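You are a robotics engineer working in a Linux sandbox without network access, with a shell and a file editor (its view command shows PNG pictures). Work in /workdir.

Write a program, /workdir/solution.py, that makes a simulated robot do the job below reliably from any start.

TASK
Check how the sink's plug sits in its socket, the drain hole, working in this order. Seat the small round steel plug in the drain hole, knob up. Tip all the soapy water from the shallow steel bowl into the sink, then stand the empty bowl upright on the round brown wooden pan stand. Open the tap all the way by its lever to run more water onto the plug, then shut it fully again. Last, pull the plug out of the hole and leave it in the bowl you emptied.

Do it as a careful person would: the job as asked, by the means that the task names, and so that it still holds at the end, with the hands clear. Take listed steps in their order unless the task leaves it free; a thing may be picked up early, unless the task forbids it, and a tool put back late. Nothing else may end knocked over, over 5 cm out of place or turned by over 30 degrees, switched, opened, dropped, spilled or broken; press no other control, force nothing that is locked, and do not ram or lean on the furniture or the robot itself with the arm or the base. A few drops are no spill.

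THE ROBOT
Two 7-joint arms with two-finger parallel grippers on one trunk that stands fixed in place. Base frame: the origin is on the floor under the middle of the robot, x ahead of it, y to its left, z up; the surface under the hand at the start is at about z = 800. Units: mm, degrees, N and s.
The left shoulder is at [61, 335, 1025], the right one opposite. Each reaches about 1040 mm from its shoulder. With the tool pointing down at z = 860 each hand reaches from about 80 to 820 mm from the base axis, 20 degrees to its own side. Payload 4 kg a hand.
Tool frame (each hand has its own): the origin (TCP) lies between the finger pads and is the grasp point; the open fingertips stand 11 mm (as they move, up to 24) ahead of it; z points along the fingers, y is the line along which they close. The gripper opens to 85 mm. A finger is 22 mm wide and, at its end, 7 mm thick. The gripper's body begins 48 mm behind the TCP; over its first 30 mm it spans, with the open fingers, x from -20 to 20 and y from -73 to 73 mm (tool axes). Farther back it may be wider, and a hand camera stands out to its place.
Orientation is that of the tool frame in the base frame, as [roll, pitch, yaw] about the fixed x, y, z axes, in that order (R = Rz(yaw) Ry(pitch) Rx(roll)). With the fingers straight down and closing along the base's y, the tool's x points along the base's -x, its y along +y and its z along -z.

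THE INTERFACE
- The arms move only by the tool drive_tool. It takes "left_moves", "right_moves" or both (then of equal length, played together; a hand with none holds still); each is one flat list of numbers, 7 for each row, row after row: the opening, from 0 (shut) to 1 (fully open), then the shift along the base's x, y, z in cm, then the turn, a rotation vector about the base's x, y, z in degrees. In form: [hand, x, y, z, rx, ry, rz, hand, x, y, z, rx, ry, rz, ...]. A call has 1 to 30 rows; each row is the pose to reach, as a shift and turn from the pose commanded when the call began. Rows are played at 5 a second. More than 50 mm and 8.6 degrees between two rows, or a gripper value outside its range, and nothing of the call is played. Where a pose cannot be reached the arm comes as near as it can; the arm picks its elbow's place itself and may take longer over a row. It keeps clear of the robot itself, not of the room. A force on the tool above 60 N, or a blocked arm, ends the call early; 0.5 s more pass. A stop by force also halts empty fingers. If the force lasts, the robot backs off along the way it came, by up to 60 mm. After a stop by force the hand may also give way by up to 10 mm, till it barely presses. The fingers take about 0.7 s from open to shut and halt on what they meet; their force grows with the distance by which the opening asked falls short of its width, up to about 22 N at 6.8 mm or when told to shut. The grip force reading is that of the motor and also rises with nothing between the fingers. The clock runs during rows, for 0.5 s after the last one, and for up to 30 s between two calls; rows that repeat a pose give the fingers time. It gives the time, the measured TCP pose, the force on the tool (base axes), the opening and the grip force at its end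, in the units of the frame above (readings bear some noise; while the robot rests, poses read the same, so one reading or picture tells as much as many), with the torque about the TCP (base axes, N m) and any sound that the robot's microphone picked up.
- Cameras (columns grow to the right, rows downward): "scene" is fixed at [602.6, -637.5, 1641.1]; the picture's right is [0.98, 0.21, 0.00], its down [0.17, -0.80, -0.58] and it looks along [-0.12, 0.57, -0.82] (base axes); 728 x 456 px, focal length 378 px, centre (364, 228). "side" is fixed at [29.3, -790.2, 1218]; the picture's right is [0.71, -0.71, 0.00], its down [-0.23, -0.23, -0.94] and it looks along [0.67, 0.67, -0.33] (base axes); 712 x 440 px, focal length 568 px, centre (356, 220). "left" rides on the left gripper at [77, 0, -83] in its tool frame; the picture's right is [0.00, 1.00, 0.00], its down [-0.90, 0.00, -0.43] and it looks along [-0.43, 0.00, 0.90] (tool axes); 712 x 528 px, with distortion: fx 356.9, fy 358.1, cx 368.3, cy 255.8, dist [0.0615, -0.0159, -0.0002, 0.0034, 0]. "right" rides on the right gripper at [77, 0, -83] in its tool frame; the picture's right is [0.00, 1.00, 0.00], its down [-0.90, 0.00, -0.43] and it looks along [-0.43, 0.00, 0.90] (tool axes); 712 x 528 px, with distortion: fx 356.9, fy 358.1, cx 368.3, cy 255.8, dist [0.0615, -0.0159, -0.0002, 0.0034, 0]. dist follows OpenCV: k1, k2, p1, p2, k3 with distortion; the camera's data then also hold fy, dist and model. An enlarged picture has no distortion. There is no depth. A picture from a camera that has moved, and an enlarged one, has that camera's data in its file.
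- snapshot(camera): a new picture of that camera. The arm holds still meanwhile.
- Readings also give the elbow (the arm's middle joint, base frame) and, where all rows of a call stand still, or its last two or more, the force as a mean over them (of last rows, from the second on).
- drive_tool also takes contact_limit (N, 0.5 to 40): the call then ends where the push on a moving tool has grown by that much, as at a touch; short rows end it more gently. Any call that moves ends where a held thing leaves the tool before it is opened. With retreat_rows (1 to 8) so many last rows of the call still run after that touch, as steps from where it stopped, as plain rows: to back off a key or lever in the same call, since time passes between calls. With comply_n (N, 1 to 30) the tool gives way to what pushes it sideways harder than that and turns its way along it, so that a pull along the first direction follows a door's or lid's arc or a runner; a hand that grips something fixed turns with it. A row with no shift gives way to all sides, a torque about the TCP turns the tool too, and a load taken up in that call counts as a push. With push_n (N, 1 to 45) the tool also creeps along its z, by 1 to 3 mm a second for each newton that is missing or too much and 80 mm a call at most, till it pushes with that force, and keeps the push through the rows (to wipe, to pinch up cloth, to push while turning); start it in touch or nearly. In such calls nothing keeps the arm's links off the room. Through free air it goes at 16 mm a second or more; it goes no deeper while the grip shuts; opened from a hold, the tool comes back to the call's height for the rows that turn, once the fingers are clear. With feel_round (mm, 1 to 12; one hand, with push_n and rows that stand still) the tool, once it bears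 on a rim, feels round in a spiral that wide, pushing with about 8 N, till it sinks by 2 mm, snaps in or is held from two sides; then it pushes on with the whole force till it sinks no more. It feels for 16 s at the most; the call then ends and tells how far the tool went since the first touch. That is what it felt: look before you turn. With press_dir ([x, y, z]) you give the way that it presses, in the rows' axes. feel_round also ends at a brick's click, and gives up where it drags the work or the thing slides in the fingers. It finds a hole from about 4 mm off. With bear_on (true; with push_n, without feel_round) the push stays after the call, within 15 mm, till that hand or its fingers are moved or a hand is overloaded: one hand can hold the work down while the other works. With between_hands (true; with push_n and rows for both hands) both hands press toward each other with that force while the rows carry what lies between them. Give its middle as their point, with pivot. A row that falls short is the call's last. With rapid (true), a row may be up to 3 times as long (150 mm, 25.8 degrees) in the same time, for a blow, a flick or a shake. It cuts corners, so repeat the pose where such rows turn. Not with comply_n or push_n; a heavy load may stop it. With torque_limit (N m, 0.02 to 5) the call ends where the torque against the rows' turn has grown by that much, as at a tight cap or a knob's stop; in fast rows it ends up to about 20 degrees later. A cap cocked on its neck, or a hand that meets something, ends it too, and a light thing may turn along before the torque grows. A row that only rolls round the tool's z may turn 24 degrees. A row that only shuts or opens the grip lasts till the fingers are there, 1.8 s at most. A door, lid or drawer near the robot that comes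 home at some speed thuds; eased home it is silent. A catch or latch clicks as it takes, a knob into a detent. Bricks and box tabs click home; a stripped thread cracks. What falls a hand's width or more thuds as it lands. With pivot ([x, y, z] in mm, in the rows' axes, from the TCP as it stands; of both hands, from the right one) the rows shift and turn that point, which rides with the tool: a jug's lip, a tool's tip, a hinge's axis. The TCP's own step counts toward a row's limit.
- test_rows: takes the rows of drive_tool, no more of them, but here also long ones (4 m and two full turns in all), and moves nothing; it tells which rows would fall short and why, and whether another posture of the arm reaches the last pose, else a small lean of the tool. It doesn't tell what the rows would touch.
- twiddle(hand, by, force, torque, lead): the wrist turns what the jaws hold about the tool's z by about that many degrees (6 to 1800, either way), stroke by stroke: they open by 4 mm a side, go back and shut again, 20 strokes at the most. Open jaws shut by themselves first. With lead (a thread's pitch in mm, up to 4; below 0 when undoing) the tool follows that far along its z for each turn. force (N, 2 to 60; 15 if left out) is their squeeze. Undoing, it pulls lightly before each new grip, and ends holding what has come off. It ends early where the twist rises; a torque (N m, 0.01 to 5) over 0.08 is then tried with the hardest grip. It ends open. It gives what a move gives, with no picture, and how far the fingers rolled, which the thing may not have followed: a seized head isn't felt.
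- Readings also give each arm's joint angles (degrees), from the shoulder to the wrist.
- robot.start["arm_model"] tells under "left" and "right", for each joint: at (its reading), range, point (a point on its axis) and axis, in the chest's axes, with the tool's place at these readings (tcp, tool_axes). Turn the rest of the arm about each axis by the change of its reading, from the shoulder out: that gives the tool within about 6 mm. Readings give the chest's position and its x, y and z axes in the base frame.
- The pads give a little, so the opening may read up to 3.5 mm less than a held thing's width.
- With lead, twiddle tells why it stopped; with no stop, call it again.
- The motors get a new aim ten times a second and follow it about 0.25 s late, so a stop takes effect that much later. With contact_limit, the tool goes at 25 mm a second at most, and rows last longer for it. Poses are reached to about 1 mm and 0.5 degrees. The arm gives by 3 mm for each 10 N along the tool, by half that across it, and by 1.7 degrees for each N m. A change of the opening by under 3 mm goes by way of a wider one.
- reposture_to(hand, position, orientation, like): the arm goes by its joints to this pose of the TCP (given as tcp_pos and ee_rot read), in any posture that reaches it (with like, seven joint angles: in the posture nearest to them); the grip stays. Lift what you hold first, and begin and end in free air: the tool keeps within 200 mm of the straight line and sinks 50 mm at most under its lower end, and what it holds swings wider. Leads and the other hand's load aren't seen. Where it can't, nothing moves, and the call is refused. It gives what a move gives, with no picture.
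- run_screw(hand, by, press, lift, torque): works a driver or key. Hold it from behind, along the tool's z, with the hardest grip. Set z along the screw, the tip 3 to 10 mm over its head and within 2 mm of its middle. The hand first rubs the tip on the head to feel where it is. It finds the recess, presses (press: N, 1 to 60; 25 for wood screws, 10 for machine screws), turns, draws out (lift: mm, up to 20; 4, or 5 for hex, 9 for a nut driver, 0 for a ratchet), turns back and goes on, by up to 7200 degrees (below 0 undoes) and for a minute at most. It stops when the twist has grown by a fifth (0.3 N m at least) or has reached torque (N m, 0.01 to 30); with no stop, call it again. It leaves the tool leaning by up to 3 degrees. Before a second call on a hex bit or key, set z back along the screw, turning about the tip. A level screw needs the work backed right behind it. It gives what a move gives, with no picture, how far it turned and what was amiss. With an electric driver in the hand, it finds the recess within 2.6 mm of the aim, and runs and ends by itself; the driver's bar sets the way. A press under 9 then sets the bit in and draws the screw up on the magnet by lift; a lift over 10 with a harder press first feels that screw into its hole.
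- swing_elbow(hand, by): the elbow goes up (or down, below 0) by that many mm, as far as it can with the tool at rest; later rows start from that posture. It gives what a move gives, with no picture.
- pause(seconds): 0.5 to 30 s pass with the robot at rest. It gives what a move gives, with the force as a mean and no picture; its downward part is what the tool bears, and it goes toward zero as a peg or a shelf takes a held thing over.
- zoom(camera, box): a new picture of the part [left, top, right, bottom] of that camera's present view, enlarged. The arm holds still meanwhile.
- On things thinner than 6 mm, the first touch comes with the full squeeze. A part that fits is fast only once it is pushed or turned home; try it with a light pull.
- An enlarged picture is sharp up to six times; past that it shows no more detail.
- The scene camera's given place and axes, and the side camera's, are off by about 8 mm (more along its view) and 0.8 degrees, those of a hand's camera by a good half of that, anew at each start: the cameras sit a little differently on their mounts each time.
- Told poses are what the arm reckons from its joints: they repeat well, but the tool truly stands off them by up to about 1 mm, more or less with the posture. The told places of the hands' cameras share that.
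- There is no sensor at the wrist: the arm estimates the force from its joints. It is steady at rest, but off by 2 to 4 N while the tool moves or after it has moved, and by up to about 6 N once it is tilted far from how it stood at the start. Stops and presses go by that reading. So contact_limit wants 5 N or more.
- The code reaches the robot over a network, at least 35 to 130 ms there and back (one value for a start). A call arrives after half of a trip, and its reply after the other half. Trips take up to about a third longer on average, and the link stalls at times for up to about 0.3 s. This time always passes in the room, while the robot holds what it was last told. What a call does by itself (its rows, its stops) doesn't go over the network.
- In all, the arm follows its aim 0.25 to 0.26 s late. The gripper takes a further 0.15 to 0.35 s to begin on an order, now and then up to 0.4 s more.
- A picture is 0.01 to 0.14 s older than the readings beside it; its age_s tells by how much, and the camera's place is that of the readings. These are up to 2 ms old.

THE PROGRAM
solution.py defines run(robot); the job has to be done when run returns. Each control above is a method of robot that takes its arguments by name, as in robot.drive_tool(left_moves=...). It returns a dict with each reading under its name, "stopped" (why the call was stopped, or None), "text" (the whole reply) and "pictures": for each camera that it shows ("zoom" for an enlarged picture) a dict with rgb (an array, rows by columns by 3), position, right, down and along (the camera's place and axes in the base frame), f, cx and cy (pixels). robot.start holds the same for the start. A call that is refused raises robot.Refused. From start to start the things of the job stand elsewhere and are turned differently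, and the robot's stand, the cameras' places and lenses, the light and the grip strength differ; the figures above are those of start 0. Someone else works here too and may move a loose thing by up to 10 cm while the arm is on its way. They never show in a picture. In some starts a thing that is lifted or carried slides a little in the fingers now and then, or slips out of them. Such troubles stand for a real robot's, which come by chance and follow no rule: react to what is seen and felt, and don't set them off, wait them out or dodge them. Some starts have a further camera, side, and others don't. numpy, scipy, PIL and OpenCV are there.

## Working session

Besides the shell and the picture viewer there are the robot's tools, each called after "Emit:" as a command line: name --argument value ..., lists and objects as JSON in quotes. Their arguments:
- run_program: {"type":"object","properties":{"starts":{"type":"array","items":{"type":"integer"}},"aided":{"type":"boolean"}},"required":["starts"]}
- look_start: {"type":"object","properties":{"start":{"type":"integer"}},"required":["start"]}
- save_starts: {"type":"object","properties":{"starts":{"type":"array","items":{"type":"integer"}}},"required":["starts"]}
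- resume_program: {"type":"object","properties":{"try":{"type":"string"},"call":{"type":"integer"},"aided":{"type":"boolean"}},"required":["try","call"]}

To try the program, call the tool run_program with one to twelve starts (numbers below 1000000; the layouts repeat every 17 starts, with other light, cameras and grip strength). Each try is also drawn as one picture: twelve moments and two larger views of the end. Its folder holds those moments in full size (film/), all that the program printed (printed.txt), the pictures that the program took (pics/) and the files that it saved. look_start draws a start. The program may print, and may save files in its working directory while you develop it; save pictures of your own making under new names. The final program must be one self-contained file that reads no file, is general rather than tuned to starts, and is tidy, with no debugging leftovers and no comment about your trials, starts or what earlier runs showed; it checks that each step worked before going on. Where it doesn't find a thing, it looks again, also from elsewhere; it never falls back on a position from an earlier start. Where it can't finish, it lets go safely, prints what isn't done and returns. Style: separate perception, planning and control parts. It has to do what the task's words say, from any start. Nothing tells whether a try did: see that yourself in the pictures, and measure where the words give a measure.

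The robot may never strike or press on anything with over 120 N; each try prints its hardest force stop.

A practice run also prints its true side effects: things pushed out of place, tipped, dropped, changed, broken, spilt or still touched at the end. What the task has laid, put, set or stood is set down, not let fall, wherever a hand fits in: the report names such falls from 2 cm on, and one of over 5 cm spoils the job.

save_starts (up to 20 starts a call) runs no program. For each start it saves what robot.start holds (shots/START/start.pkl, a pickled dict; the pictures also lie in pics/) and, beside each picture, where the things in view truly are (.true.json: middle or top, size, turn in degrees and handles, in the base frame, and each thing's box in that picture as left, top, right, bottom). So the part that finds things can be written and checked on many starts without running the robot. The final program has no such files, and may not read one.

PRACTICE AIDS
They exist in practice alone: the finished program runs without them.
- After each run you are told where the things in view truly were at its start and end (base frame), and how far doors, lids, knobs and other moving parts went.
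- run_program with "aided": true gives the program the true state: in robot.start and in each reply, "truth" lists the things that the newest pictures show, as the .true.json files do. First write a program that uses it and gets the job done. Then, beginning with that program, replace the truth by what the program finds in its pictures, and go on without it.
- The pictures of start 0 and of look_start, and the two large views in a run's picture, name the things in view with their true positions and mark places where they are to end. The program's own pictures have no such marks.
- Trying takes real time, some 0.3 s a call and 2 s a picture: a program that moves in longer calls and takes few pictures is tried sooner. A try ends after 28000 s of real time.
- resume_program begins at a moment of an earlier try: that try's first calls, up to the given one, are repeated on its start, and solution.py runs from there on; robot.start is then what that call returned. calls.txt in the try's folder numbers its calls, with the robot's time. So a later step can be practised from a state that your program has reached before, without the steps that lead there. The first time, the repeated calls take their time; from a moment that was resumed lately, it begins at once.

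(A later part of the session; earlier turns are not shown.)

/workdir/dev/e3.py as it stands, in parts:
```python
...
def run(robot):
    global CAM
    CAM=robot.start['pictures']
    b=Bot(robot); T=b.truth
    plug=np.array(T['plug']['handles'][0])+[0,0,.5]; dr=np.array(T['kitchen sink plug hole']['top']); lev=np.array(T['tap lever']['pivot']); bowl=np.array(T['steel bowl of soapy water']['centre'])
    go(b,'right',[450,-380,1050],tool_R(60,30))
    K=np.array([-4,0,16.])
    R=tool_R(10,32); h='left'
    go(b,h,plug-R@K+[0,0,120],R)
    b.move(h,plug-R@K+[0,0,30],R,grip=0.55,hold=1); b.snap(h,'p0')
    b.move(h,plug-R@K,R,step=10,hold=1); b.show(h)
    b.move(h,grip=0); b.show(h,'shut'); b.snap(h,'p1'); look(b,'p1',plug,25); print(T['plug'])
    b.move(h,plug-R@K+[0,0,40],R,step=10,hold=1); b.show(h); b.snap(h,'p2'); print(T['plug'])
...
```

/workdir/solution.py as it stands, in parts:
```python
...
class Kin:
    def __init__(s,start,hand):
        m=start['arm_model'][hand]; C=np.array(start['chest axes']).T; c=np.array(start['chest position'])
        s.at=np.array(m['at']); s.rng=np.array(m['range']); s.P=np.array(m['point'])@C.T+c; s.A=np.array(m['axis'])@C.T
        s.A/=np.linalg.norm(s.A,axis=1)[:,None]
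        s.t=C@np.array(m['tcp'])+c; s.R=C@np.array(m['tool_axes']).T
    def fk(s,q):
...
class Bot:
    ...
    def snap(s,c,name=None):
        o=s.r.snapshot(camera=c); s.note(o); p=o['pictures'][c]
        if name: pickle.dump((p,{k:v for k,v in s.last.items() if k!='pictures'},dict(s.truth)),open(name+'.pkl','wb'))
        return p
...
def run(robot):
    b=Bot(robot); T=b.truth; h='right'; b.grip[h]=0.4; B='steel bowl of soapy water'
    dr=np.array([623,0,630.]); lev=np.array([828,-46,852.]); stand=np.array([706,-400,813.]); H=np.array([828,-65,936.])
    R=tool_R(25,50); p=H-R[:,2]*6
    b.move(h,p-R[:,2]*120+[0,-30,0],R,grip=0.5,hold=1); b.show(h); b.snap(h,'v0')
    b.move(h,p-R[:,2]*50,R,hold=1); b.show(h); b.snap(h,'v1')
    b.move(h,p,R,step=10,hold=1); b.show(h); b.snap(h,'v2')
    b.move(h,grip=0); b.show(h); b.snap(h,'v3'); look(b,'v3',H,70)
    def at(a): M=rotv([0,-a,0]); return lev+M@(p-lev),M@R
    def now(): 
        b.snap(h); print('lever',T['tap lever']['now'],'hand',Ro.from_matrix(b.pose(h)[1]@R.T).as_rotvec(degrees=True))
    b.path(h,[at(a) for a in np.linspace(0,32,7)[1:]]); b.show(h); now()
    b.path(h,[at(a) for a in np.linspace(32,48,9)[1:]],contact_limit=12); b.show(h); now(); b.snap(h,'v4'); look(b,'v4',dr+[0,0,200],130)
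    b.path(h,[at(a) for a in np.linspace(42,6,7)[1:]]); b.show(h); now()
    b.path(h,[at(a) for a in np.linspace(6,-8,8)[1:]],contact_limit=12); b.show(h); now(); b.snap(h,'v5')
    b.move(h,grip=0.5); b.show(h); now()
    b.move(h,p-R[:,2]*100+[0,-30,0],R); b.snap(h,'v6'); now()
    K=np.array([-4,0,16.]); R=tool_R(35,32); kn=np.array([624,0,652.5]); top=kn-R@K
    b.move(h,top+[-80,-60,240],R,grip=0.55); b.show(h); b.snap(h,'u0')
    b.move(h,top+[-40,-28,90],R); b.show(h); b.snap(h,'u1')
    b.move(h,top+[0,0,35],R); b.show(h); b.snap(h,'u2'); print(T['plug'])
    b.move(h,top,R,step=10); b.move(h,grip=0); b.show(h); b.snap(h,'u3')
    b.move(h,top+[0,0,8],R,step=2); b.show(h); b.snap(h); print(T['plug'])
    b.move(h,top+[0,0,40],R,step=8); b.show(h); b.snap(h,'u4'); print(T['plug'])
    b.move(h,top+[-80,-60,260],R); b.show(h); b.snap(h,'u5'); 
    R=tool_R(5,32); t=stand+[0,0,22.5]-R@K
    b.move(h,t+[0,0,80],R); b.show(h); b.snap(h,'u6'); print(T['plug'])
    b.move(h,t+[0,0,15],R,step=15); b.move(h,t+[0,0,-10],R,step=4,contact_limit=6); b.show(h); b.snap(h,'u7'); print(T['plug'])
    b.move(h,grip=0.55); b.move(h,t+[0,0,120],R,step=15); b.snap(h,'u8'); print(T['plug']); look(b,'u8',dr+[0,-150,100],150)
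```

View /workdir/view/a.png

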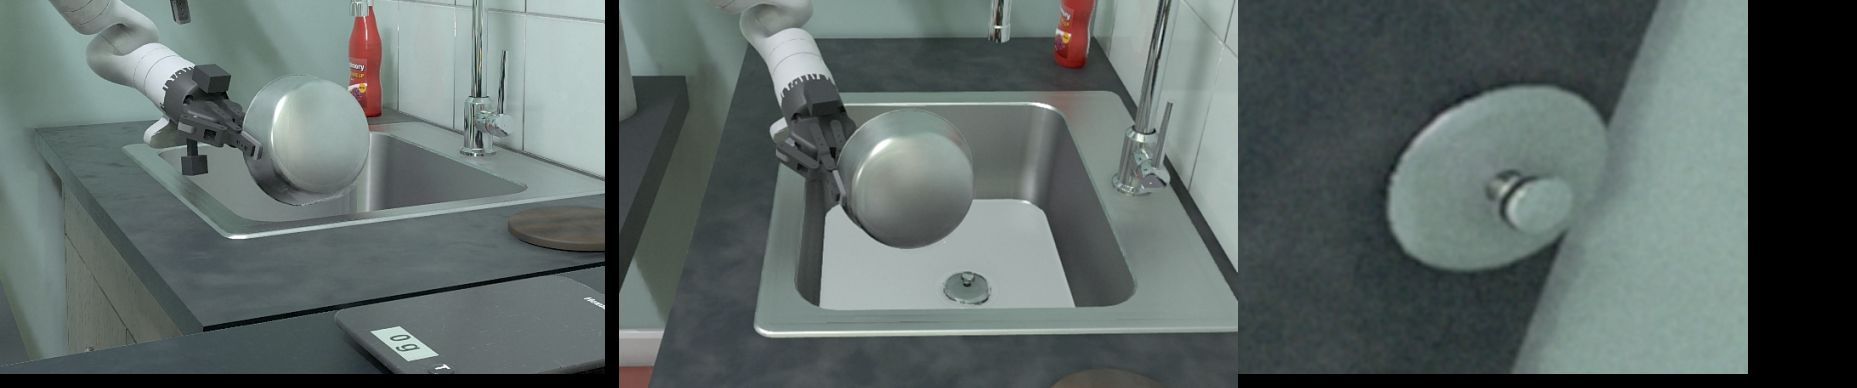

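```bash
cd /workdir
mkdir -p src; cat > src/0_head.py <<'EOF'
"""Sink plug check: seat the plug, tip the bowl out, run the tap, put the plug in the bowl.

Parts: geometry helpers, perception (pictures -> places), planning (places -> poses that
the arms can follow), control (poses -> robot calls) and the job itself.
Lengths are in mm and angles in degrees, in the robot's base frame unless said otherwise.
"""
from dataclasses import dataclass

import cv2
import numpy as np
from scipy.optimize import least_squares
from scipy.spatial.transform import Rotation

# ======================================================================================
# Sizes of the things
# ======================================================================================

COUNTER_Z = 800.0                       # nominal height; the sink survey refines it

# The sink with its tap, in the sink's frame: origin on the drain, x towards the wall.
SINK_DEPTH = 170.0
SINK_RIM = (255.0, 268.0)               # half sizes of the outer edge
BASIN_MIDDLE_X, BASIN_HALF = -34.0, (185.0, 229.0)
DRAIN_RING_R, DRAIN_FLANGE_R = 28.5, 43.0
LEVER_PIVOT = np.array([205.0, -46.0, 222.0])
LEVER_HANDLE = np.array([205.0, -65.0, 306.0])
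LEVER_SPLAY = 3.5                       # the rod leans away from the spout by this angle
LEVER_TRAVEL = 40.0
SPOUT_OUTLET = np.array([15.0, 0.0, 390.0])
SPOUT_ARC_R, SPOUT_ARC_Z = 95.0, 422.0
COUNTER_FRONT_X, BACK_WALL_X, SIDE_WALL_Y = -335.0, 268.0, 487.0
SHELF_CORNER = np.array([80.0, -490.0, 690.0])

PLUG_R, PLUG_EDGE_Z = 34.0, 5.0
KNOB_R, KNOB_Z, KNOB_TOP_Z = 10.0, 22.5, 25.0
BOWL_R, BOWL_FOOT_R, BOWL_H, BOWL_FLOOR = 82.0, 72.0, 59.0, 4.0
BOWL_FLARE = 8.0
STAND_R, STAND_H = 72.0, 13.0
BOTTLE_R, BOTTLE_H = 42.0, 225.0

UP = np.array([0.0, 0.0, 1.0])


class Trouble(Exception):
    """A step cannot be done or did not work."""


# ======================================================================================
# Geometry helpers
# ======================================================================================

def turn(x=0.0, y=0.0, z=0.0):
    """Rotation matrix of a rotation vector."""
    return cv2.Rodrigues(np.radians([float(x), float(y), float(z)]))[0]


def turn_between(a, b):
    """Rotation vector that takes orientation a to orientation b."""
    return Rotation.from_matrix(b @ a.T).as_rotvec(degrees=True)


def length(v):
    return float(np.linalg.norm(v))


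def flat_distance(a, b):
    return length((np.asarray(a) - b)[:2])


@dataclass(frozen=True)
class Pose:
    p: np.ndarray
    R: np.ndarray

    def __matmul__(self, other):
        return Pose(self.to_world(other.p), self.R @ other.R)

    def to_world(self, points):
        return np.asarray(points, float) @ self.R.T + self.p

    def to_local(self, points):
        return (np.asarray(points, float) - self.p) @ self.R

    def inverse(self):
        return Pose(-self.p @ self.R, self.R.T)

    def shifted(self, shift):
        return Pose(self.p + shift, self.R)

    def raised(self, height):
        return self.shifted(UP * height)

    def turned(self, rotation, pivot):
        return Pose(pivot + rotation @ (self.p - pivot), rotation @ self.R)

    def towards(self, other, share):
        return Pose(self.p + (other.p - self.p) * share,
                    turn(*(turn_between(self.R, other.R) * share)) @ self.R)
EOF
cat > src/2_plan.py <<'EOF'


# ======================================================================================
# Planning
# ======================================================================================

KNOB_IN_TOOL = np.array([-4.0, 0.0, 16.0])      # where the knob lies between the pads
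PLUG_LEAN = 36.0
BOWL_LEAN = 30.0                        # puts the pads' diagonal upright on the bowl's wall
LEVER_LEAN = 52.0
POUR_TILT = 102.0
SAFE_MARGIN = 4.0                       # a way with less room than this is not taken
AMPLE_MARGIN = 30.0                     # more room than this is no better

# The hand as spheres in the tool frame: x, y, z, radius.
HAND_SPHERES = np.array(
    [[0, 0, z, 39] for z in (-105, -140, -175, -210, -245)]
    + [[0, 0, -309, 58], [0, 0, -70, 24], [84, 0, -96, 19], [55, 0, -113, 12], [-38, 0, -100, 27]]
    + [[x, s * y, z, r] for s in (-1, 1)
       for x, y, z, r in ((60, 27, -149, 23), (0, 50, -64, 20), (0, 40, -28, 16), (0, 26, 2, 13))],
    float)


def hand_axes(heading, lean):
    """Fingers leaning from straight down towards a heading, the camera on the upper side."""
    return turn(z=heading) @ turn(y=-lean) @ np.diag([1.0, -1.0, -1.0])


def bearing(v):
    return float(np.degrees(np.arctan2(v[1], v[0])))


def knob_grip(plug_foot, heading):
    axes = hand_axes(heading, PLUG_LEAN)
    return Pose(plug_foot + UP * KNOB_Z - axes @ KNOB_IN_TOOL, axes)


def rim_grip(side):
    """The tool in the frame of a bowl: origin in the rim's middle, x the way it will pour."""
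    return Pose(np.array([-2.0, -side * (BOWL_R - 3.0), -14.0]),
                turn(x=side * BOWL_FLARE) @ hand_axes(0.0, BOWL_LEAN))


def bowl_frame(rim_middle, heading, tilt=0.0):
    return Pose(np.asarray(rim_middle, float), turn(z=heading) @ turn(y=tilt))


def pour_frames(sink, side, heading):
    """Frames of the bowl from level to tipped out, its lip staying over the basin."""
    frames = []
    for tilt in np.linspace(0.0, POUR_TILT, 7):
        share = tilt / POUR_TILT
        middle = [BASIN_MIDDLE_X - 10.0, side * (75.0 - 25.0 * share), SINK_DEPTH + 80.0 - 20.0 * share]
        frames.append(bowl_frame(sink.to_world(middle), heading, tilt))
    return frames


def lever_grip(sink, heading, angle):
    """The tool holding the lever's rod when the lever is opened by this angle."""
    axes = turn(x=LEVER_SPLAY) @ hand_axes(heading, LEVER_LEAN)
    shut = Pose(LEVER_HANDLE - 6.0 * axes[:, 2], axes)
    return sink @ shut.turned(turn(y=-angle), LEVER_PIVOT)


def camera_over(place, height, heading, lean=25.0):
    """The tool pose whose camera looks at a place from this height."""
    axes = hand_axes(heading, lean)
    sight = axes @ np.array([-0.43, 0.0, 0.90])
    camera = np.asarray(place, float) + sight * height / sight[2]
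    return Pose(camera - axes @ np.array([77.0, 0.0, -83.0]), axes)


def subdivide(start, waypoints, step, angle):
    """Poses along straight lines through the waypoints, at most step and angle apart."""
    poses = []
    for goal in waypoints:
        count = int(np.ceil(max(length(goal.p - start.p) / step,
                                length(turn_between(start.R, goal.R)) / angle, 1e-6)))
        poses += [start.towards(goal, k / count) for k in range(1, count + 1)]
        start = goal
    return poses


class Kinematics:
    """An arm's joints, from the model that the robot gives."""

    EASY_POSTURE = np.array([0.0, 20.0, 0.0, 80.0, 0.0, 60.0, 0.0])
    REACH_UNIT = 300.0

    def __init__(self, start, hand):
        model = start["arm_model"][hand]
        chest = Pose(np.array(start["chest position"], float), np.array(start["chest axes"], float).T)
        self.home = np.array(model["at"], float)
        self.low, self.high = np.array(model["range"], float).T
        self.points = chest.to_world(model["point"])
        axes = np.array(model["axis"], float) @ chest.R.T
        self.axes = axes / np.linalg.norm(axes, axis=1, keepdims=True)
        self.tool = chest @ Pose(np.array(model["tcp"], float), np.array(model["tool_axes"], float).T)
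        self.shoulder = self.points[1]

    def forward(self, joints):
        """The tool's pose, with a point on each joint's axis and the axes."""
        R, p, points, axes = np.eye(3), np.zeros(3), [], []
        for point, axis, angle in zip(self.points, self.axes, joints - self.home):
            points.append(R @ point + p)
            axes.append(R @ axis)
            step = turn(*(axis * angle))
            p, R = p + R @ (point - step @ point), R @ step
        return Pose(p, R) @ self.tool, np.array(points), np.array(axes)

    def step_to(self, joints, goal, rounds, easy=False):
        """Joints for a pose by least motion, as the robot picks them; None if out of reach."""
        for k in range(rounds):
            tool, points, axes = self.forward(joints)
            error = np.r_[(goal.p - tool.p) / self.REACH_UNIT, np.radians(turn_between(tool.R, goal.R))]
            settling = easy and k < rounds - 10
            if length(error) < 2e-3 and not settling:
                return joints
            jacobian = np.vstack([np.cross(axes, tool.p - points).T / self.REACH_UNIT, axes.T])
            inverse = jacobian.T @ np.linalg.inv(jacobian @ jacobian.T + 1e-4 * np.eye(6))
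            change = np.degrees(inverse @ error)
            if settling:
                change += 0.3 * (np.eye(7) - inverse @ jacobian) @ (self.EASY_POSTURE - joints)
            joints = np.clip(joints + change * min(1.0, 15.0 / (np.abs(change).max() + 1e-9)),
                             self.low, self.high)
        return None

    def easy_posture(self, goal):
        return self.step_to(self.EASY_POSTURE, goal, 50, easy=True)

    def joint_room(self, joints):
        """Degrees to the nearest joint limit, or to the stretched elbow."""
        return min(np.min(joints - self.low), np.min(self.high - joints), joints[3] - 15.0)

    def spheres(self, joints):
        tool, points, _ = self.forward(joints)
        links = np.vstack([np.linspace(points[1], points[3], 8)[1:], np.linspace(points[3], points[5], 7)[1:]])
        return np.vstack([np.c_[links, np.full(len(links), 52.0)],
                          np.c_[tool.to_world(HAND_SPHERES[:, :3]), HAND_SPHERES[:, 3]]])


class Room:
    """What an arm must keep clear of: counter, basin, walls, shelf, tap and loose things."""

    def __init__(self, sink):
        self.sink = sink
        self.loose = {}
        arc = np.linspace(0.0, np.pi, 21)
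        column_x = LEVER_PIVOT[0]
        self.tap = np.vstack([
            [[column_x, 0.0, z, 24.0] for z in np.arange(SINK_DEPTH, 265.0, 15.0)],
            [[column_x, 0.0, z, 13.0] for z in np.arange(270.0, SPOUT_ARC_Z, 15.0)],
            [[column_x + SPOUT_ARC_R * (np.cos(a) - 1), 0.0, SPOUT_ARC_Z + SPOUT_ARC_R * np.sin(a), 13.0]
             for a in arc],
            [[SPOUT_OUTLET[0], 0.0, z, 14.0] for z in np.arange(SPOUT_OUTLET[2], SPOUT_ARC_Z, 12.0)]])

    def put(self, name, foot, radius, height):
        """Note an upright thing that stands in the way."""
        self.loose[name] = (np.asarray(foot, float), radius, height)

    def remove(self, name):
        self.loose.pop(name, None)

    def clearance(self, spheres, other_arm, ignore=()):
        centres, radii = spheres[:, :3], spheres[:, 3]
        local = self.sink.to_local(centres)
        x, y, z = local.T
        corner = 50.0
        outside = np.abs(np.c_[x - BASIN_MIDDLE_X, y]) - (np.array(BASIN_HALF) - 10.0 - corner)
        to_basin_wall = corner - np.linalg.norm(np.maximum(outside, 0.0), axis=1)
        beside = np.maximum(np.maximum(to_basin_wall, COUNTER_FRONT_X - x), 0.0)
        above = z - SINK_DEPTH
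        gaps = [np.where(beside > 0, np.hypot(beside, np.maximum(above, 0.0)), above), z,
                BACK_WALL_X - x, SIDE_WALL_Y - y,
                np.linalg.norm(np.maximum((local - SHELF_CORNER) * [-1, 1, -1], 0.0), axis=1),
                self._to_spheres(local, self.tap), self._to_spheres(centres, other_arm) - 20.0]
        for name, (foot, radius, height) in self.loose.items():
            if name not in ignore:
                out = np.linalg.norm((centres - foot)[:, :2], axis=1) - radius
                gaps.append(np.hypot(np.maximum(out, 0.0), np.maximum(centres[:, 2] - foot[2] - height, 0.0)))
        return float(np.min(np.array(gaps) - radii))

    @staticmethod
    def _to_spheres(points, spheres):
        return np.min(np.linalg.norm(points[:, None] - spheres[:, :3], axis=2) - spheres[:, 3], axis=1)


class Planner:
    """Rehearses an arm's ways on its model, and picks the one with the most room."""

    def __init__(self, arms, room):
        self.arms, self.room = arms, room

    def margins(self, arm, postures, ignore=()):
        """For each posture the lesser of its clearance and its (weighted) room in the joints."""
        other = next(a for a in self.arms.values() if a is not arm)
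        obstacle = other.model.spheres(other.joints)
        return np.array([min(self.room.clearance(arm.model.spheres(q), obstacle, ignore),
                             2.0 * arm.model.joint_room(q), AMPLE_MARGIN) for q in postures])

    def rate(self, arm, waypoints, ignore=()):
        """How much room a way has, from the arm's present posture; -inf if it is unsafe."""
        postures = [arm.joints]
        for pose in subdivide(arm.pose, waypoints, 30.0, 7.0):
            postures.append(arm.model.step_to(postures[-1], pose, 6))
            if postures[-1] is None:
                return -np.inf
        return self._score(self.margins(arm, postures, ignore))

    @staticmethod
    def _score(margins):
        if margins.min() < min(SAFE_MARGIN, margins[0] - 1.0):
            return -np.inf
        return float(margins[1:].min() + margins.mean())

    def choose(self, arm, options, way_of, ignore=()):
        """The option with the roomiest way; earlier options are preferred. None if none is safe."""
        best, best_score = None, -np.inf
        for rank, option in enumerate(options):
            if best_score >= 2.0 * AMPLE_MARGIN - 0.5 * rank:
                break
            score = self.rate(arm, way_of(option), ignore) - 0.5 * rank
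            if score > best_score:
                best, best_score = option, score
        return best

    def joint_way_is_clear(self, arm, joints):
        return np.isfinite(self._score(self.margins(arm, np.linspace(arm.joints, joints, 25))))


def headings_near(heading, spread=135.0, step=15.0):
    offsets = sorted(np.arange(-spread, spread + 1.0, step), key=abs)
    return [heading + offset for offset in offsets]
EOF
cat > src/3_control.py <<'EOF'


# ======================================================================================
# Control
# ======================================================================================

FULL_OPENING = 85.0
ROWS_PER_SECOND, MAX_ROWS = 5, 30


class Link:
    """The robot, with its latest readings."""

    def __init__(self, robot):
        self.robot = robot
        self.readings = dict(robot.start)

    def call(self, tool, **arguments):
        try:
            reply = getattr(self.robot, tool)(**arguments)
        except self.robot.Refused as refusal:
            raise Trouble(f"{tool} was refused: {refusal}") from refusal
        self.readings.update(reply)
        return reply


class Arm:
    """Smooth moves, guarded moves and the grip of one arm."""

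    def __init__(self, link, hand):
        self.link, self.hand = link, hand
        self.side = 1.0 if hand == "left" else -1.0
        self.model = Kinematics(link.robot.start, hand)
        self.opening = min(self.width, FULL_OPENING)

    def _read(self, name):
        return np.array(self.link.readings[f"{self.hand}_{name}"], float)

    @property
    def pose(self):
        return Pose(self._read("tcp_pos"),
                    Rotation.from_euler("xyz", self._read("ee_rot"), degrees=True).as_matrix())

    @property
    def joints(self):
        return self._read("joint angles")

    @property
    def width(self):
        return float(self._read("grip_width"))

    @property
    def force(self):
        return self._read("wrist_force")

    def play(self, poses, **options):
        """One row for each pose. Returns why the robot stopped early, or None."""
        for first in range(0, len(poses), MAX_ROWS):
            start, rows = self.pose, []
            for pose in poses[first:first + MAX_ROWS]:
                rows += [self.opening / FULL_OPENING, *((pose.p - start.p) / 10.0),
                         *turn_between(start.R, pose.R)]
            reply = self.link.call("drive_tool", **{f"{self.hand}_moves": [float(v) for v in rows]}, **options)
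            if reply["stopped"]:
                return reply["stopped"]
        return None

    def glide(self, waypoints, speed=200.0, turn_rate=38.0):
        """Move through waypoints, easing in and out. Returns why it stopped early, or None."""
        poses = [self.pose, *waypoints]
        spans = [max(length(b.p - a.p) / speed, length(turn_between(a.R, b.R)) / turn_rate, 1e-3)
                 for a, b in zip(poses, poses[1:])]
        marks = np.r_[0.0, np.cumsum(spans)]
        count = max(2, int(np.ceil(marks[-1] * ROWS_PER_SECOND * np.pi / 2)))
        rows = []
        for moment in marks[-1] * (1.0 - np.cos(np.linspace(0.0, np.pi, count + 1)[1:])) / 2.0:
            k = min(int(np.searchsorted(marks, moment)), len(spans)) - 1
            rows.append(poses[k].towards(poses[k + 1], (moment - marks[k]) / spans[k]))
        return self.play(rows + rows[-1:])

    def press(self, waypoints, force):
        """Creep through waypoints until something pushes back. True if it did."""
        return self.play(subdivide(self.pose, waypoints, 3.0, 2.0), contact_limit=force) is not None

    def grip(self, opening):
        self.opening = opening
        self.play([self.pose])

    def reposture(self, pose, joints):
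        angles = Rotation.from_matrix(pose.R).as_euler("xyz", degrees=True)
        reply = self.link.call("reposture_to", hand=self.hand, position=pose.p.tolist(),
                               orientation=angles.tolist(), like=joints.tolist())
        return reply["stopped"]

    def wait(self, seconds):
        self.link.call("pause", seconds=seconds)
EOF
cat > dev/aided_job.py <<'EOF'

import pickle, time
class Job:
    def __init__(s, robot):
        s.link=Link(robot); s.arms={h:Arm(s.link,h) for h in('left','right')}; s.T={}; s.n=0; s.note(robot.start)
        s.sink=Pose(np.array(s.T['kitchen sink plug hole']['top']),np.eye(3)); s.room=Room(s.sink); s.plan=Planner(s.arms,s.room); s.log=[]; s.was={}
        s.log.append(('start',robot.start['pictures'],{k:v for k,v in robot.start.items() if k!='pictures'},dict(s.T)))
    def note(s,o):
        for th in o.get('truth',[]): s.T[th['name']]=th
    def see(s,cam,tag,held=None,arm=None):
        o=s.link.call('snapshot',camera=cam); s.note(o); s.log.append((tag,o['pictures'],{k:v for k,v in s.link.readings.items() if k not in('pictures','arm_model','truth')},dict(s.T)))
        for nm,key in (('plug','plug'),('bowl','steel bowl of soapy water'),('stand','wooden pan stand')):
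            if key not in s.T: continue
            c=np.array(s.T[key]['centre'])
            if nm==held:
                a=arm or s.arms[cam]; loc=a.pose.to_local(c)
                print(f"  {tag} t={s.link.readings['clock']} {nm} in hand {np.round(loc)} tilt {s.T[key]['tilt']} w {a.width} F {a.force}")
            elif nm in s.was and length(c-s.was[nm])>3: print(f"  !! {tag} t={s.link.readings['clock']} {nm} moved {s.was[nm]} -> {c} tilt {s.T[key]['tilt']}")
            s.was[nm]=c
    def foot(s,key): t=s.T[key]; return np.array(t['centre'][:2]+[t['foot_top_z'][0]])
    def go(s,arm,way,**kw):
        r=arm.glide(way,**kw)
        if r: print('  !! STOP',s.link.readings['clock'],r[:150])
        if length(arm.pose.p-way[-1].p)>5: print('  !! short',arm.pose.p,way[-1].p,arm.joints)
    def ready(s,arm):
        pose=camera_over(s.sink.to_world([-70,arm.side*290,SINK_DEPTH]),440,-arm.side*5)
        q=arm.model.easy_posture(pose); ok=s.plan.joint_way_is_clear(arm,q)
        if not ok: print('  !! joint way not clear',arm.hand,np.round(s.plan.margins(arm,np.linspace(arm.joints,q,25))))
        arm.reposture(pose,q)
    def pick(s,arm,opts,way,ignore=(),tag=''):
        t=time.time(); o=s.plan.choose(arm,opts,way,ignore)
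        print(tag,'chosen',o,'score',None if o is None else round(s.plan.rate(arm,way(o),ignore),1),'cpu',round(time.time()-t,1))
        if o is None: raise Trouble(tag)
        return o
    def sink_way(s,arm,hd):
        g=knob_grip(s.sink.p,hd); back=-turn(z=hd)[:,0]
        return [g.shifted(back*85+UP*205),g.shifted(back*45+UP*90),g.raised(35),g]
    def run(s):
        L,R=s.arms['left'],s.arms['right']; B='steel bowl of soapy water'; S='wooden pan stand'
        for a in (L,R):
            s.ready(a); s.see(a.hand,'survey')
        for a in (L,R):
            p=camera_over(s.sink.to_world([0,0,100]),330,-a.side*55,lean=60); p=p.shifted(UP*max(0,1000-p.p[2]))
            print('calib',a.hand,np.round(p.p),s.plan.rate(a,[p]))
            home=a.pose; s.go(a,[p]); s.see(a.hand,'calib'); s.go(a,[home])
        if 'washing-up liquid' in s.T: s.room.put('bottle',s.foot('washing-up liquid'),BOTTLE_R,BOTTLE_H)
        s.room.put('bowl',s.foot(B),BOWL_R,BOWL_H)
        a=L; hs=bearing(s.sink.p-a.model.shoulder)-5
        for attempt in range(3):
            a.opening=44.; hd=0
            for k in range(4):
                foot=s.foot('plug')
                hd=s.pick(a,headings_near(hd),lambda h:[knob_grip(foot,h).raised(70),knob_grip(foot,h),knob_grip(foot,h).raised(30),*s.sink_way(a,hs)],tag='plug')
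                s.go(a,[knob_grip(foot,hd).raised(70)]); s.see('left','plug_hover')
                if length(s.foot('plug')-foot)<3: break
            s.go(a,[knob_grip(foot,hd).raised(12)],speed=80); s.see('left','plug_near'); s.go(a,[knob_grip(foot,hd)],speed=40); s.see('left','plug_at')
            a.grip(0); s.see('left','plug_shut','plug')
            s.go(a,[knob_grip(foot,hd).raised(30)],speed=60); s.see('left','plug_lift','plug')
            w=s.sink_way(a,hs)
            for k,p in enumerate(w[:3]):
                if a.width>10: s.go(a,[p],speed=150); s.see('left',f'plug_carry{k}','plug')
            if a.width>10: break
            print('  !! lost plug',s.T['plug']); a.opening=44.; s.go(a,[a.pose.raised(60)]); s.see('left','plug_lost')
            if s.foot('plug')[2]<790: raise Trouble('plug in sink')
        s.go(a,[w[3].raised(8)],speed=40); s.see('left','plug_low','plug')
        print('press',a.press([w[3].raised(-8)],8)); s.see('left','plug_seat','plug'); a.grip(44.)
        s.go(a,[w[2]],speed=60); s.see('left','seated_near'); s.go(a,[w[1]]); s.see('left','seated'); s.go(a,[w[0]]); s.ready(a)
        p=camera_over(s.sink.to_world([0,-150,170]),330,-70,lean=80); p=Pose(np.array([s.sink.p[0]-130,310,1090.]),hand_axes(-70,65))
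        print('watch',s.plan.rate(a,[p]))
        s.go(a,[p]); s.see('left','watch')
        a=R; G=rim_grip(a.side); s.see('right','survey2'); hd=75.
        for attempt in range(3):
            a.opening=36.
            for k in range(4):
                rim=s.foot(B)+UP*BOWL_H
                hd,hp=s.pick(a,[(h,p) for h in headings_near(hd,75) for p in (105,120)],lambda o:[(bowl_frame(rim,o[0])@G).raised(90),bowl_frame(rim,o[0])@G,(bowl_frame(rim,o[0])@G).raised(20),*[f@G for f in pour_frames(s.sink,a.side,o[1])]],ignore=('bowl',),tag='bowl')
                g=bowl_frame(rim,hd)@G
                s.go(a,[g.raised(90)]); s.see('right','bowl_hover')
                if length(s.foot(B)+UP*BOWL_H-rim)<3: break
            s.go(a,[g.raised(45)],speed=80); s.see('right','bowl_near'); s.go(a,[g],speed=50); s.see('right','bowl_at')
            a.grip(0); s.see('right','bowl_shut','bowl')
            Gs=G.turned(turn(x=a.side*5),G.p)
            s.go(a,[(bowl_frame(rim,hd)@Gs).raised(20)],speed=20,turn_rate=5); s.see('right','bowl_lift','bowl')
            if s.foot(B)[2]>805: break
            print('  !! lost bowl',s.T[B]); a.grip(36.); s.go(a,[g.raised(90)]); s.see('right','bowl_lost')
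        F=pour_frames(s.sink,a.side,hp)
        s.go(a,[F[0]@Gs],speed=110,turn_rate=20); s.see('right','bowl_carry','bowl'); s.see('left','bowl_carry_w','bowl',a)
        s.go(a,[f@Gs for f in F[1:4]],turn_rate=14); s.see('right','pour1','bowl')
        s.go(a,[f@Gs for f in F[4:]],turn_rate=18); a.wait(2); s.see('right','pour2','bowl')
        Gs=G.turned(turn(x=a.side*3),G.p)
        s.go(a,[f@Gs for f in F[-2::-1]]); s.see('right','poured','bowl'); s.see('left','poured_w','bowl',a)
        hd=20.
        for k in range(4):
            top=s.foot(S)+UP*(STAND_H+BOWL_H)
            hd=s.pick(a,headings_near(hd,75),lambda h:[(bowl_frame(top,h)@Gs).raised(40),bowl_frame(top,h)@Gs],ignore=('bowl',),tag='stand')
            g=bowl_frame(top,hd)@Gs
            if k==0:
                for sh in (0.4,0.7):
                    s.go(a,[(F[0]@Gs).towards(g.raised(40),sh).raised(20)],speed=150); s.see('right','to_stand','bowl')
            s.go(a,[g.raised(40)],speed=150); s.see('right','over_stand','bowl'); s.see('left','over_stand_w','bowl',a); s.see('scene','over_stand_s','bowl',a)
            if length(s.foot(S)+UP*(STAND_H+BOWL_H)-top)<3: break
        s.go(a,[g.raised(10)],speed=50); s.see('right','bowl_low','bowl'); print('press',a.press([g.raised(-12)],6)); s.see('right','bowl_down','bowl'); a.grip(36.)
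        s.go(a,[g.raised(90)],speed=80); s.see('right','bowl_stood'); s.room.put('bowl',s.foot(B),BOWL_R,BOWL_H)
        s.ready(a); s.see('right','survey3')
        def lw(h): g=lever_grip(s.sink,h,0); return [g.shifted(-g.R[:,2]*110),g,lever_grip(s.sink,h,20),lever_grip(s.sink,h,45)]
        hd=s.pick(a,[25,30,35,40,20],lw,tag='lever'); w=lw(hd); a.opening=40.
        s.go(a,[w[0]]); s.see('right','lever_far'); s.see('left','tap_off'); s.go(a,[w[1]],speed=80); s.see('right','lever_at'); a.grip(0)
        def st(tag): s.see('right',tag); print(' ',tag,'lever',s.T['tap lever']['now'],'hand',round(-turn_between(w[1].R,a.pose.R)[1],1),'F',a.force,'w',a.width)
        st('lever_shut')
        s.go(a,[lever_grip(s.sink,hd,x) for x in (10,20,30,38)],turn_rate=30); st('lever38')
        print('press',a.press([lever_grip(s.sink,hd,x) for x in (44,52)],15)); st('lever_open'); s.see('left','tap_on')
        s.go(a,[lever_grip(s.sink,hd,x) for x in (30,20,10,0)],turn_rate=30); st('lever0')
        print('press',a.press([lever_grip(s.sink,hd,x) for x in (-6,-12)],15)); st('lever_closed'); a.grip(40.); s.go(a,[w[0]],speed=80); st('lever_done'); s.see('left','tap_off2')
        s.ready(a); s.see('right','survey4')
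        hs=bearing(s.sink.p-a.model.shoulder)+5; w=s.sink_way(a,hs); print('unplug',s.plan.rate(a,w)); a.opening=44.
        s.go(a,w[:2]); s.see('right','wet_far'); s.go(a,[w[2]]); s.see('right','wet_near'); g=knob_grip(s.foot('plug'),hs)
        s.go(a,[g],speed=40); a.grip(0); s.see('right','wet_shut','plug')
        for k,p in enumerate([w[2],w[1],w[0].raised(70)]): s.go(a,[p],speed=50 if k==0 else 150); s.see('right',f'wet_carry{k}','plug')
        if a.width<10: print('  !! lost plug',s.T['plug']); raise Trouble('lost')
        fl=s.foot(B)+UP*BOWL_FLOOR
        hd=s.pick(a,headings_near(10,60),lambda h:[knob_grip(fl,h).raised(85),knob_grip(fl,h)],ignore=('bowl',),tag='drop'); g=knob_grip(fl,hd)
        s.go(a,[g.raised(85)],speed=150); s.see('right','over_bowl','plug'); s.go(a,[g.raised(10)],speed=60); s.see('right','in_bowl_low','plug'); print('press',a.press([g.raised(-8)],6)); s.see('right','in_bowl','plug')
        a.grip(44.); s.go(a,[g.raised(90)],speed=100); s.see('right','done'); s.ready(a); s.see('right','survey5')
def run(robot):
    j=Job(robot)
    try: j.run()
    except Trouble as e: print('  !! TROUBLE',e); j.see('scene','trouble')
    finally:
        pickle.dump([(t,{c:{k:v for k,v in p.items() if k!='rgb'}|{'png':cv2.imencode('.png',p['rgb'])[1]} for c,p in P.items()},o,T) for t,P,o,T in j.log],open('log.pkl','wb'))
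EOF
cat src/0_head.py src/2_plan.py src/3_control.py dev/aided_job.py > solution.py; df -h /workdir | tail -1
```

```text
/dev/vda        252G  1.7G   80G   2% /
```

Emit:
run_program --starts '[4,1]' --aided true

```text
start 4: the program ran to its end; ended at 187 s after 124 calls; force stops 0; side effects: none; picture: runs/007_start4/film.png
truly, at the start (base frame, mm): plug middle [523.0, 457.0, 813.0], turned -101.0 degrees; kitchen sink plug hole top [723.0, 0.0, 630.0], turned -90.0 degrees; steel bowl of soapy water middle [609.0, -400.0, 829.0], turned -93.0 degrees; sink bowl middle [694.0, 0.0, 642.0], turned -90.0 degrees; wooden pan stand middle [867.0, -385.0, 807.0], turned -69.0 degrees; tap lever middle [928.0, -60.0, 872.0], turned to 0.0 degrees (shut 0.0, open 40.0); tap spout middle [850.0, 0.0, 1072.0], turned to 0.0 degrees (shut 0.0, open 60.0)
truly, at the end (base frame, mm): plug middle [872.0, -380.0, 830.0], turned 146.0 degrees; kitchen sink plug hole top [723.0, 0.0, 630.0], turned -90.0 degrees; steel bowl of soapy water middle [872.0, -381.0, 842.0], turned -142.0 degrees; sink bowl middle [694.0, 0.0, 642.0], turned -90.0 degrees; wooden pan stand middle [867.0, -385.0, 807.0], turned -69.0 degrees; tap lever middle [928.0, -60.0, 872.0], turned to -0.0 degrees (shut 0.0, open 40.0); tap spout middle [850.0, 0.0, 1072.0], turned to 0.0 degrees (shut 0.0, open 60.0); washing-up liquid middle [909.0, 390.0, 912.0], turned -90.0 degrees
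truly, parts that move: tap lever turns from 0 (shut) to 40 (open) degrees: 0 at the start, 0 to 40 on the way, -0 at the end; tap spout turns from 0 (shut) to 60 (open) degrees: 0 at the start, 0 to 0 on the way, 0 at the end; kitchen scale tare button slides from 0 (shut) to 2 (open) mm: -0 at the start, -0 to -0 on the way, -0 at the end; dial turns from 0 (shut) to 355 (open) degrees: 0 at the start, 0 to 0 on the way, 0 at the end
 274.9 1123.7] [ 593.  310. 1090.] [-41.8  17.8 -33.7  93.2 -39.5  51.5  74. ]
bowl chosen (np.float64(75.0), 105) score 56.6 cpu 0.3
  bowl_shut t=78.8 bowl in hand [-11.  72.  26.] tilt 0 w 5.7 F [ 0.1 -1.4  1.2]
  bowl_lift t=81.4 bowl in hand [-15.  70.  33.] tilt 3 w 5.7 F [-0.2  1.6 -5.9]
  bowl_carry t=86.7 bowl in hand [-14.  70.  33.] tilt 3 w 5.7 F [-1.2  0.2 -5.8]
  bowl_carry_w t=86.7 bowl in hand [-14.  70.  33.] tilt 3 w 5.7 F [-1.2  0.2 -5.8]
  pour1 t=93.6 bowl in hand [-8. 72. 29.] tilt 48 w 4.7 F [-0.3  0.2 -1.4]
  pour2 t=101.8 bowl in hand [-7. 72. 29.] tilt 99 w 4.7 F [-2.6 -1.5 -1.7]
  poured t=107.2 bowl in hand [-8. 72. 30.] tilt 3 w 4.7 F [-1.6  0.5 -1.7]
  poured_w t=107.2 bowl in hand [-8. 72. 30.] tilt 3 w 4.7 F [-1.6  0.5 -1.7]
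stand chosen 20.0 score 60.0 cpu 0.0
  to_stand t=109.8 bowl in hand [-9. 72. 29.] tilt 3 w 4.7 F [-0.1  1.  -1. ]
  to_stand t=111.9 bowl in hand [-9. 71. 30.] tilt 3 w 4.7 F [-0.7  1.1 -1.2]
  over_stand t=114.1 bowl in hand [-9. 72. 29.] tilt 4 w 4.7 F [-0.4  1.1 -0.6]
  over_stand_w t=114.1 bowl in hand [-10.  72.  30.] tilt 4 w 4.7 F [-0.4  1.1 -0.6]
  over_stand_s t=114.1 bowl in hand [-10.  72.  30.] tilt 3 w 4.7 F [-0.4  1.1 -0.6]
  bowl_low t=116.3 bowl in hand [-9. 72. 30.] tilt 3 w 4.7 F [1.1 1.3 0.3]
press True
  bowl_down t=118.5 bowl in hand [-9. 72. 29.] tilt 3 w 5.2 F [0.  1.  1.1]
  !! bowl_stood t=122.4 bowl moved [ 870. -381.  845.] -> [ 871. -381.  842.] tilt 0
lever chosen 40 score 55.1 cpu 0.2
  lever_shut lever 0.0 hand 0.0 F [-0.8 -0.5 -0.5] w 11.2
  lever38 lever 37.0 hand 38.2 F [ 3.6 -0.2  0.1] w 11.2
press True
  lever_open lever 40.0 hand 44.0 F [ 0.6 -1.  -0.6] w 11.7
  lever0 lever 2.8 hand 0.8 F [-10.1  -2.4   1.4] w 11.2
press True
  lever_closed lever -0.0 hand -2.4 F [-5.8 -0.4 -0.2] w 11.2
  lever_done lever -0.0 hand -0.2 F [-0.5  0.4 -1.3] w 39.5
unplug 36.939959591585506
  wet_shut t=162.8 plug in hand [-8. -1. 23.] tilt 0 w 20.3 F [0.5 1.9 0.8]
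  wet_carry0 t=164.9 plug in hand [-9. -0. 24.] tilt 0 w 20.3 F [ 0.2  1.1 -1.8]
  wet_carry1 t=166.7 plug in hand [-9. -1. 23.] tilt 1 w 20.3 F [-0.7  1.  -1.8]
  wet_carry2 t=169.7 plug in hand [-9. -1. 24.] tilt 0 w 20.3 F [-0.6  1.1 -1.6]
drop chosen 10.0 score 60.0 cpu 0.0
  over_bowl t=174.9 plug in hand [-8. -1. 23.] tilt 0 w 20.3 F [-0.7  1.3 -2. ]
  in_bowl_low t=177.8 plug in hand [-8. -1. 24.] tilt 0 w 20.3 F [ 0.4  1.4 -1. ]
press True
  in_bowl t=180.2 plug in hand [-8. -1. 23.] tilt 0 w 20.3 F [ 0.4  1.1 -0.1]

start 1: the program ran to its end; ended at 83 s after 42 calls; force stops 0; side effects: none; picture: runs/007_start1/film.png
truly, at the start (base frame, mm): plug middle [295.0, 402.0, 813.0], turned -4.0 degrees; kitchen sink plug hole top [573.0, 0.0, 630.0], turned -90.0 degrees; steel bowl of soapy water middle [331.0, -368.0, 829.0], turned 125.0 degrees; sink bowl middle [544.0, 0.0, 642.0], turned -90.0 degrees; wooden pan stand middle [684.0, -406.0, 807.0], turned 11.0 degrees; tap lever middle [778.0, -60.0, 872.0], turned to 0.0 degrees (shut 0.0, open 40.0); tap spout middle [700.0, 0.0, 1072.0], turned to 0.0 degrees (shut 0.0, open 60.0)
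truly, at the end (base frame, mm): plug middle [574.0, -1.0, 643.0], turned -178.0 degrees; kitchen sink plug hole top [573.0, 0.0, 630.0], turned -90.0 degrees; steel bowl of soapy water middle [331.0, -368.0, 829.0], turned 125.0 degrees; sink bowl middle [544.0, 0.0, 642.0], turned -90.0 degrees; wooden pan stand middle [684.0, -406.0, 807.0], turned 11.0 degrees; tap lever middle [778.0, -60.0, 872.0], turned to 0.0 degrees (shut 0.0, open 40.0); tap spout middle [700.0, -6.0, 1072.0], turned to 4.6 degrees (shut 0.0, open 60.0); washing-up liquid middle [730.0, 442.0, 912.0], turned -90.0 degrees
truly, parts that move: tap lever turns from 0 (shut) to 40 (open) degrees: 0 at the start, 0 to 0 on the way, 0 at the end; tap spout turns from 0 (shut) to 60 (open) degrees: 0 at the start, 0 to 4.6 on the way, 4.6 at the end
calib left [ 462.  158. 1000.] 39.71872301143277
calib right [ 462. -158. 1000.] 40.31608065086561
plug chosen 135.0 score 31.6 cpu 0.6
  plug_shut t=45.5 plug in hand [-9.  1. 23.] tilt 0 w 20.4 F [0.1 1.  1.6]
  plug_lift t=47.1 plug in hand [-9.  0. 24.] tilt 0 w 20.4 F [ 1.1  1.  -0.8]
  plug_carry0 t=55.7 plug in hand [-8.  1. 24.] tilt 0 w 20.4 F [-2.9  2.1 -0.9]
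  plug_carry1 t=58.1 plug in hand [-8.  0. 24.] tilt 0 w 20.4 F [-2.2  0.8 -1. ]
  plug_carry2 t=59.7 plug in hand [-7.  1. 23.] tilt 0 w 20.4 F [-2.8  1.8 -1.1]
  plug_low t=61.7 plug in hand [-8.  0. 23.] tilt 0 w 20.4 F [-3.5  0.6 -0.2]
press True
  plug_seat t=63.7 plug in hand [-7.  0. 23.] tilt 0 w 20.4 F [-3.1  1.7  0.2]
watch -inf
  !! STOP 82.4 stopped in row 9 (left hand): the arm was blocked; the commanded pose is now the measured one
  !! short [ 457.2  298.5 1112. ] [ 443.  310. 1090.] [  3.1  -5.2  27.2 115.7 -46.6  58.6  81. ]
bowl chosen None score None cpu 0.3
  !! TROUBLE bowl
```

```bash
cd /workdir; head -14 runs/007_start4/printed.txt | cut -c1-200; python3 - <<'EOF'
import re
s=open('dev/aided_job.py').read()
a=s.index("        p=camera_over(s.sink.to_world([0,-150,170])"); b=s.index("        a=R; G=rim_grip")
s=s[:a]+"        s.see('left','watch')\n"+s[b:]
s=s.replace("""                print(f"  {tag} t={s.link.readings['clock']} {nm} in hand {np.round(loc)} tilt {s.T[key]['tilt']} w {a.width} F {a.force}")""",
"""                big=length(loc-getattr(s,'loc',loc))>2.5 and 'shut' not in tag; s.loc=loc
                print(f"  {'>>' if big else '..'} {tag} t={s.link.readings['clock']} {nm} in hand {np.round(loc)} tilt {s.T[key]['tilt']} w {a.width} F {a.force}")""")
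s=s.replace("def run(robot):\n    j=Job(robot)","import builtins\nOUT=open('out.txt','w')\ndef print(*a): builtins.print(*a,file=OUT,flush=True)\ndef run(robot):\n    j=Job(robot)")
open('dev/aided_job.py','w').write(s)
EOF
cat src/0_head.py src/2_plan.py src/3_control.py dev/aided_job.py > solution.py
```

```text
calib left [ 612.  158. 1000.] -inf
  !! STOP 19.2 stopped in row 10 (left hand): the arm was blocked (upper arm on something outside); the commanded pose is now the measured one
  !! short [ 615.6  202.3 1047. ] [ 612.23934975  158.18260188 1000.        ] [-33.3  21.4 -40.  105.7 -39.1  24.4  68. ]
calib right [ 612. -158. 1000.] 60.0
plug chosen 60.0 score 30.9 cpu 0.9
  plug_shut t=39.0 plug in hand [-9. -0. 23.] tilt 0 w 20.8 F [0.6 1.  0.6]
  plug_lift t=40.8 plug in hand [-9. -0. 24.] tilt 0 w 20.8 F [ 0.8  1.3 -0.4]
  plug_carry0 t=46.4 plug in hand [-9. -1. 24.] tilt 0 w 20.8 F [-0.8  0.6  1.3]
  plug_carry1 t=48.7 plug in hand [-9. -0. 24.] tilt 1 w 20.8 F [-1.3  1.1  2.2]
  plug_carry2 t=50.5 plug in hand [-9. -0. 23.] tilt 0 w 20.8 F [-0.8 -0.1  1.9]
  plug_low t=52.6 plug in hand [-9.  0. 23.] tilt 0 w 20.8 F [-0.5 -0.1  0.5]
press True
  plug_seat t=54.7 plug in hand [-9. -1. 23.] tilt 0 w 20.8 F [-1.5  0.3  2.2]
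watch -inf
```

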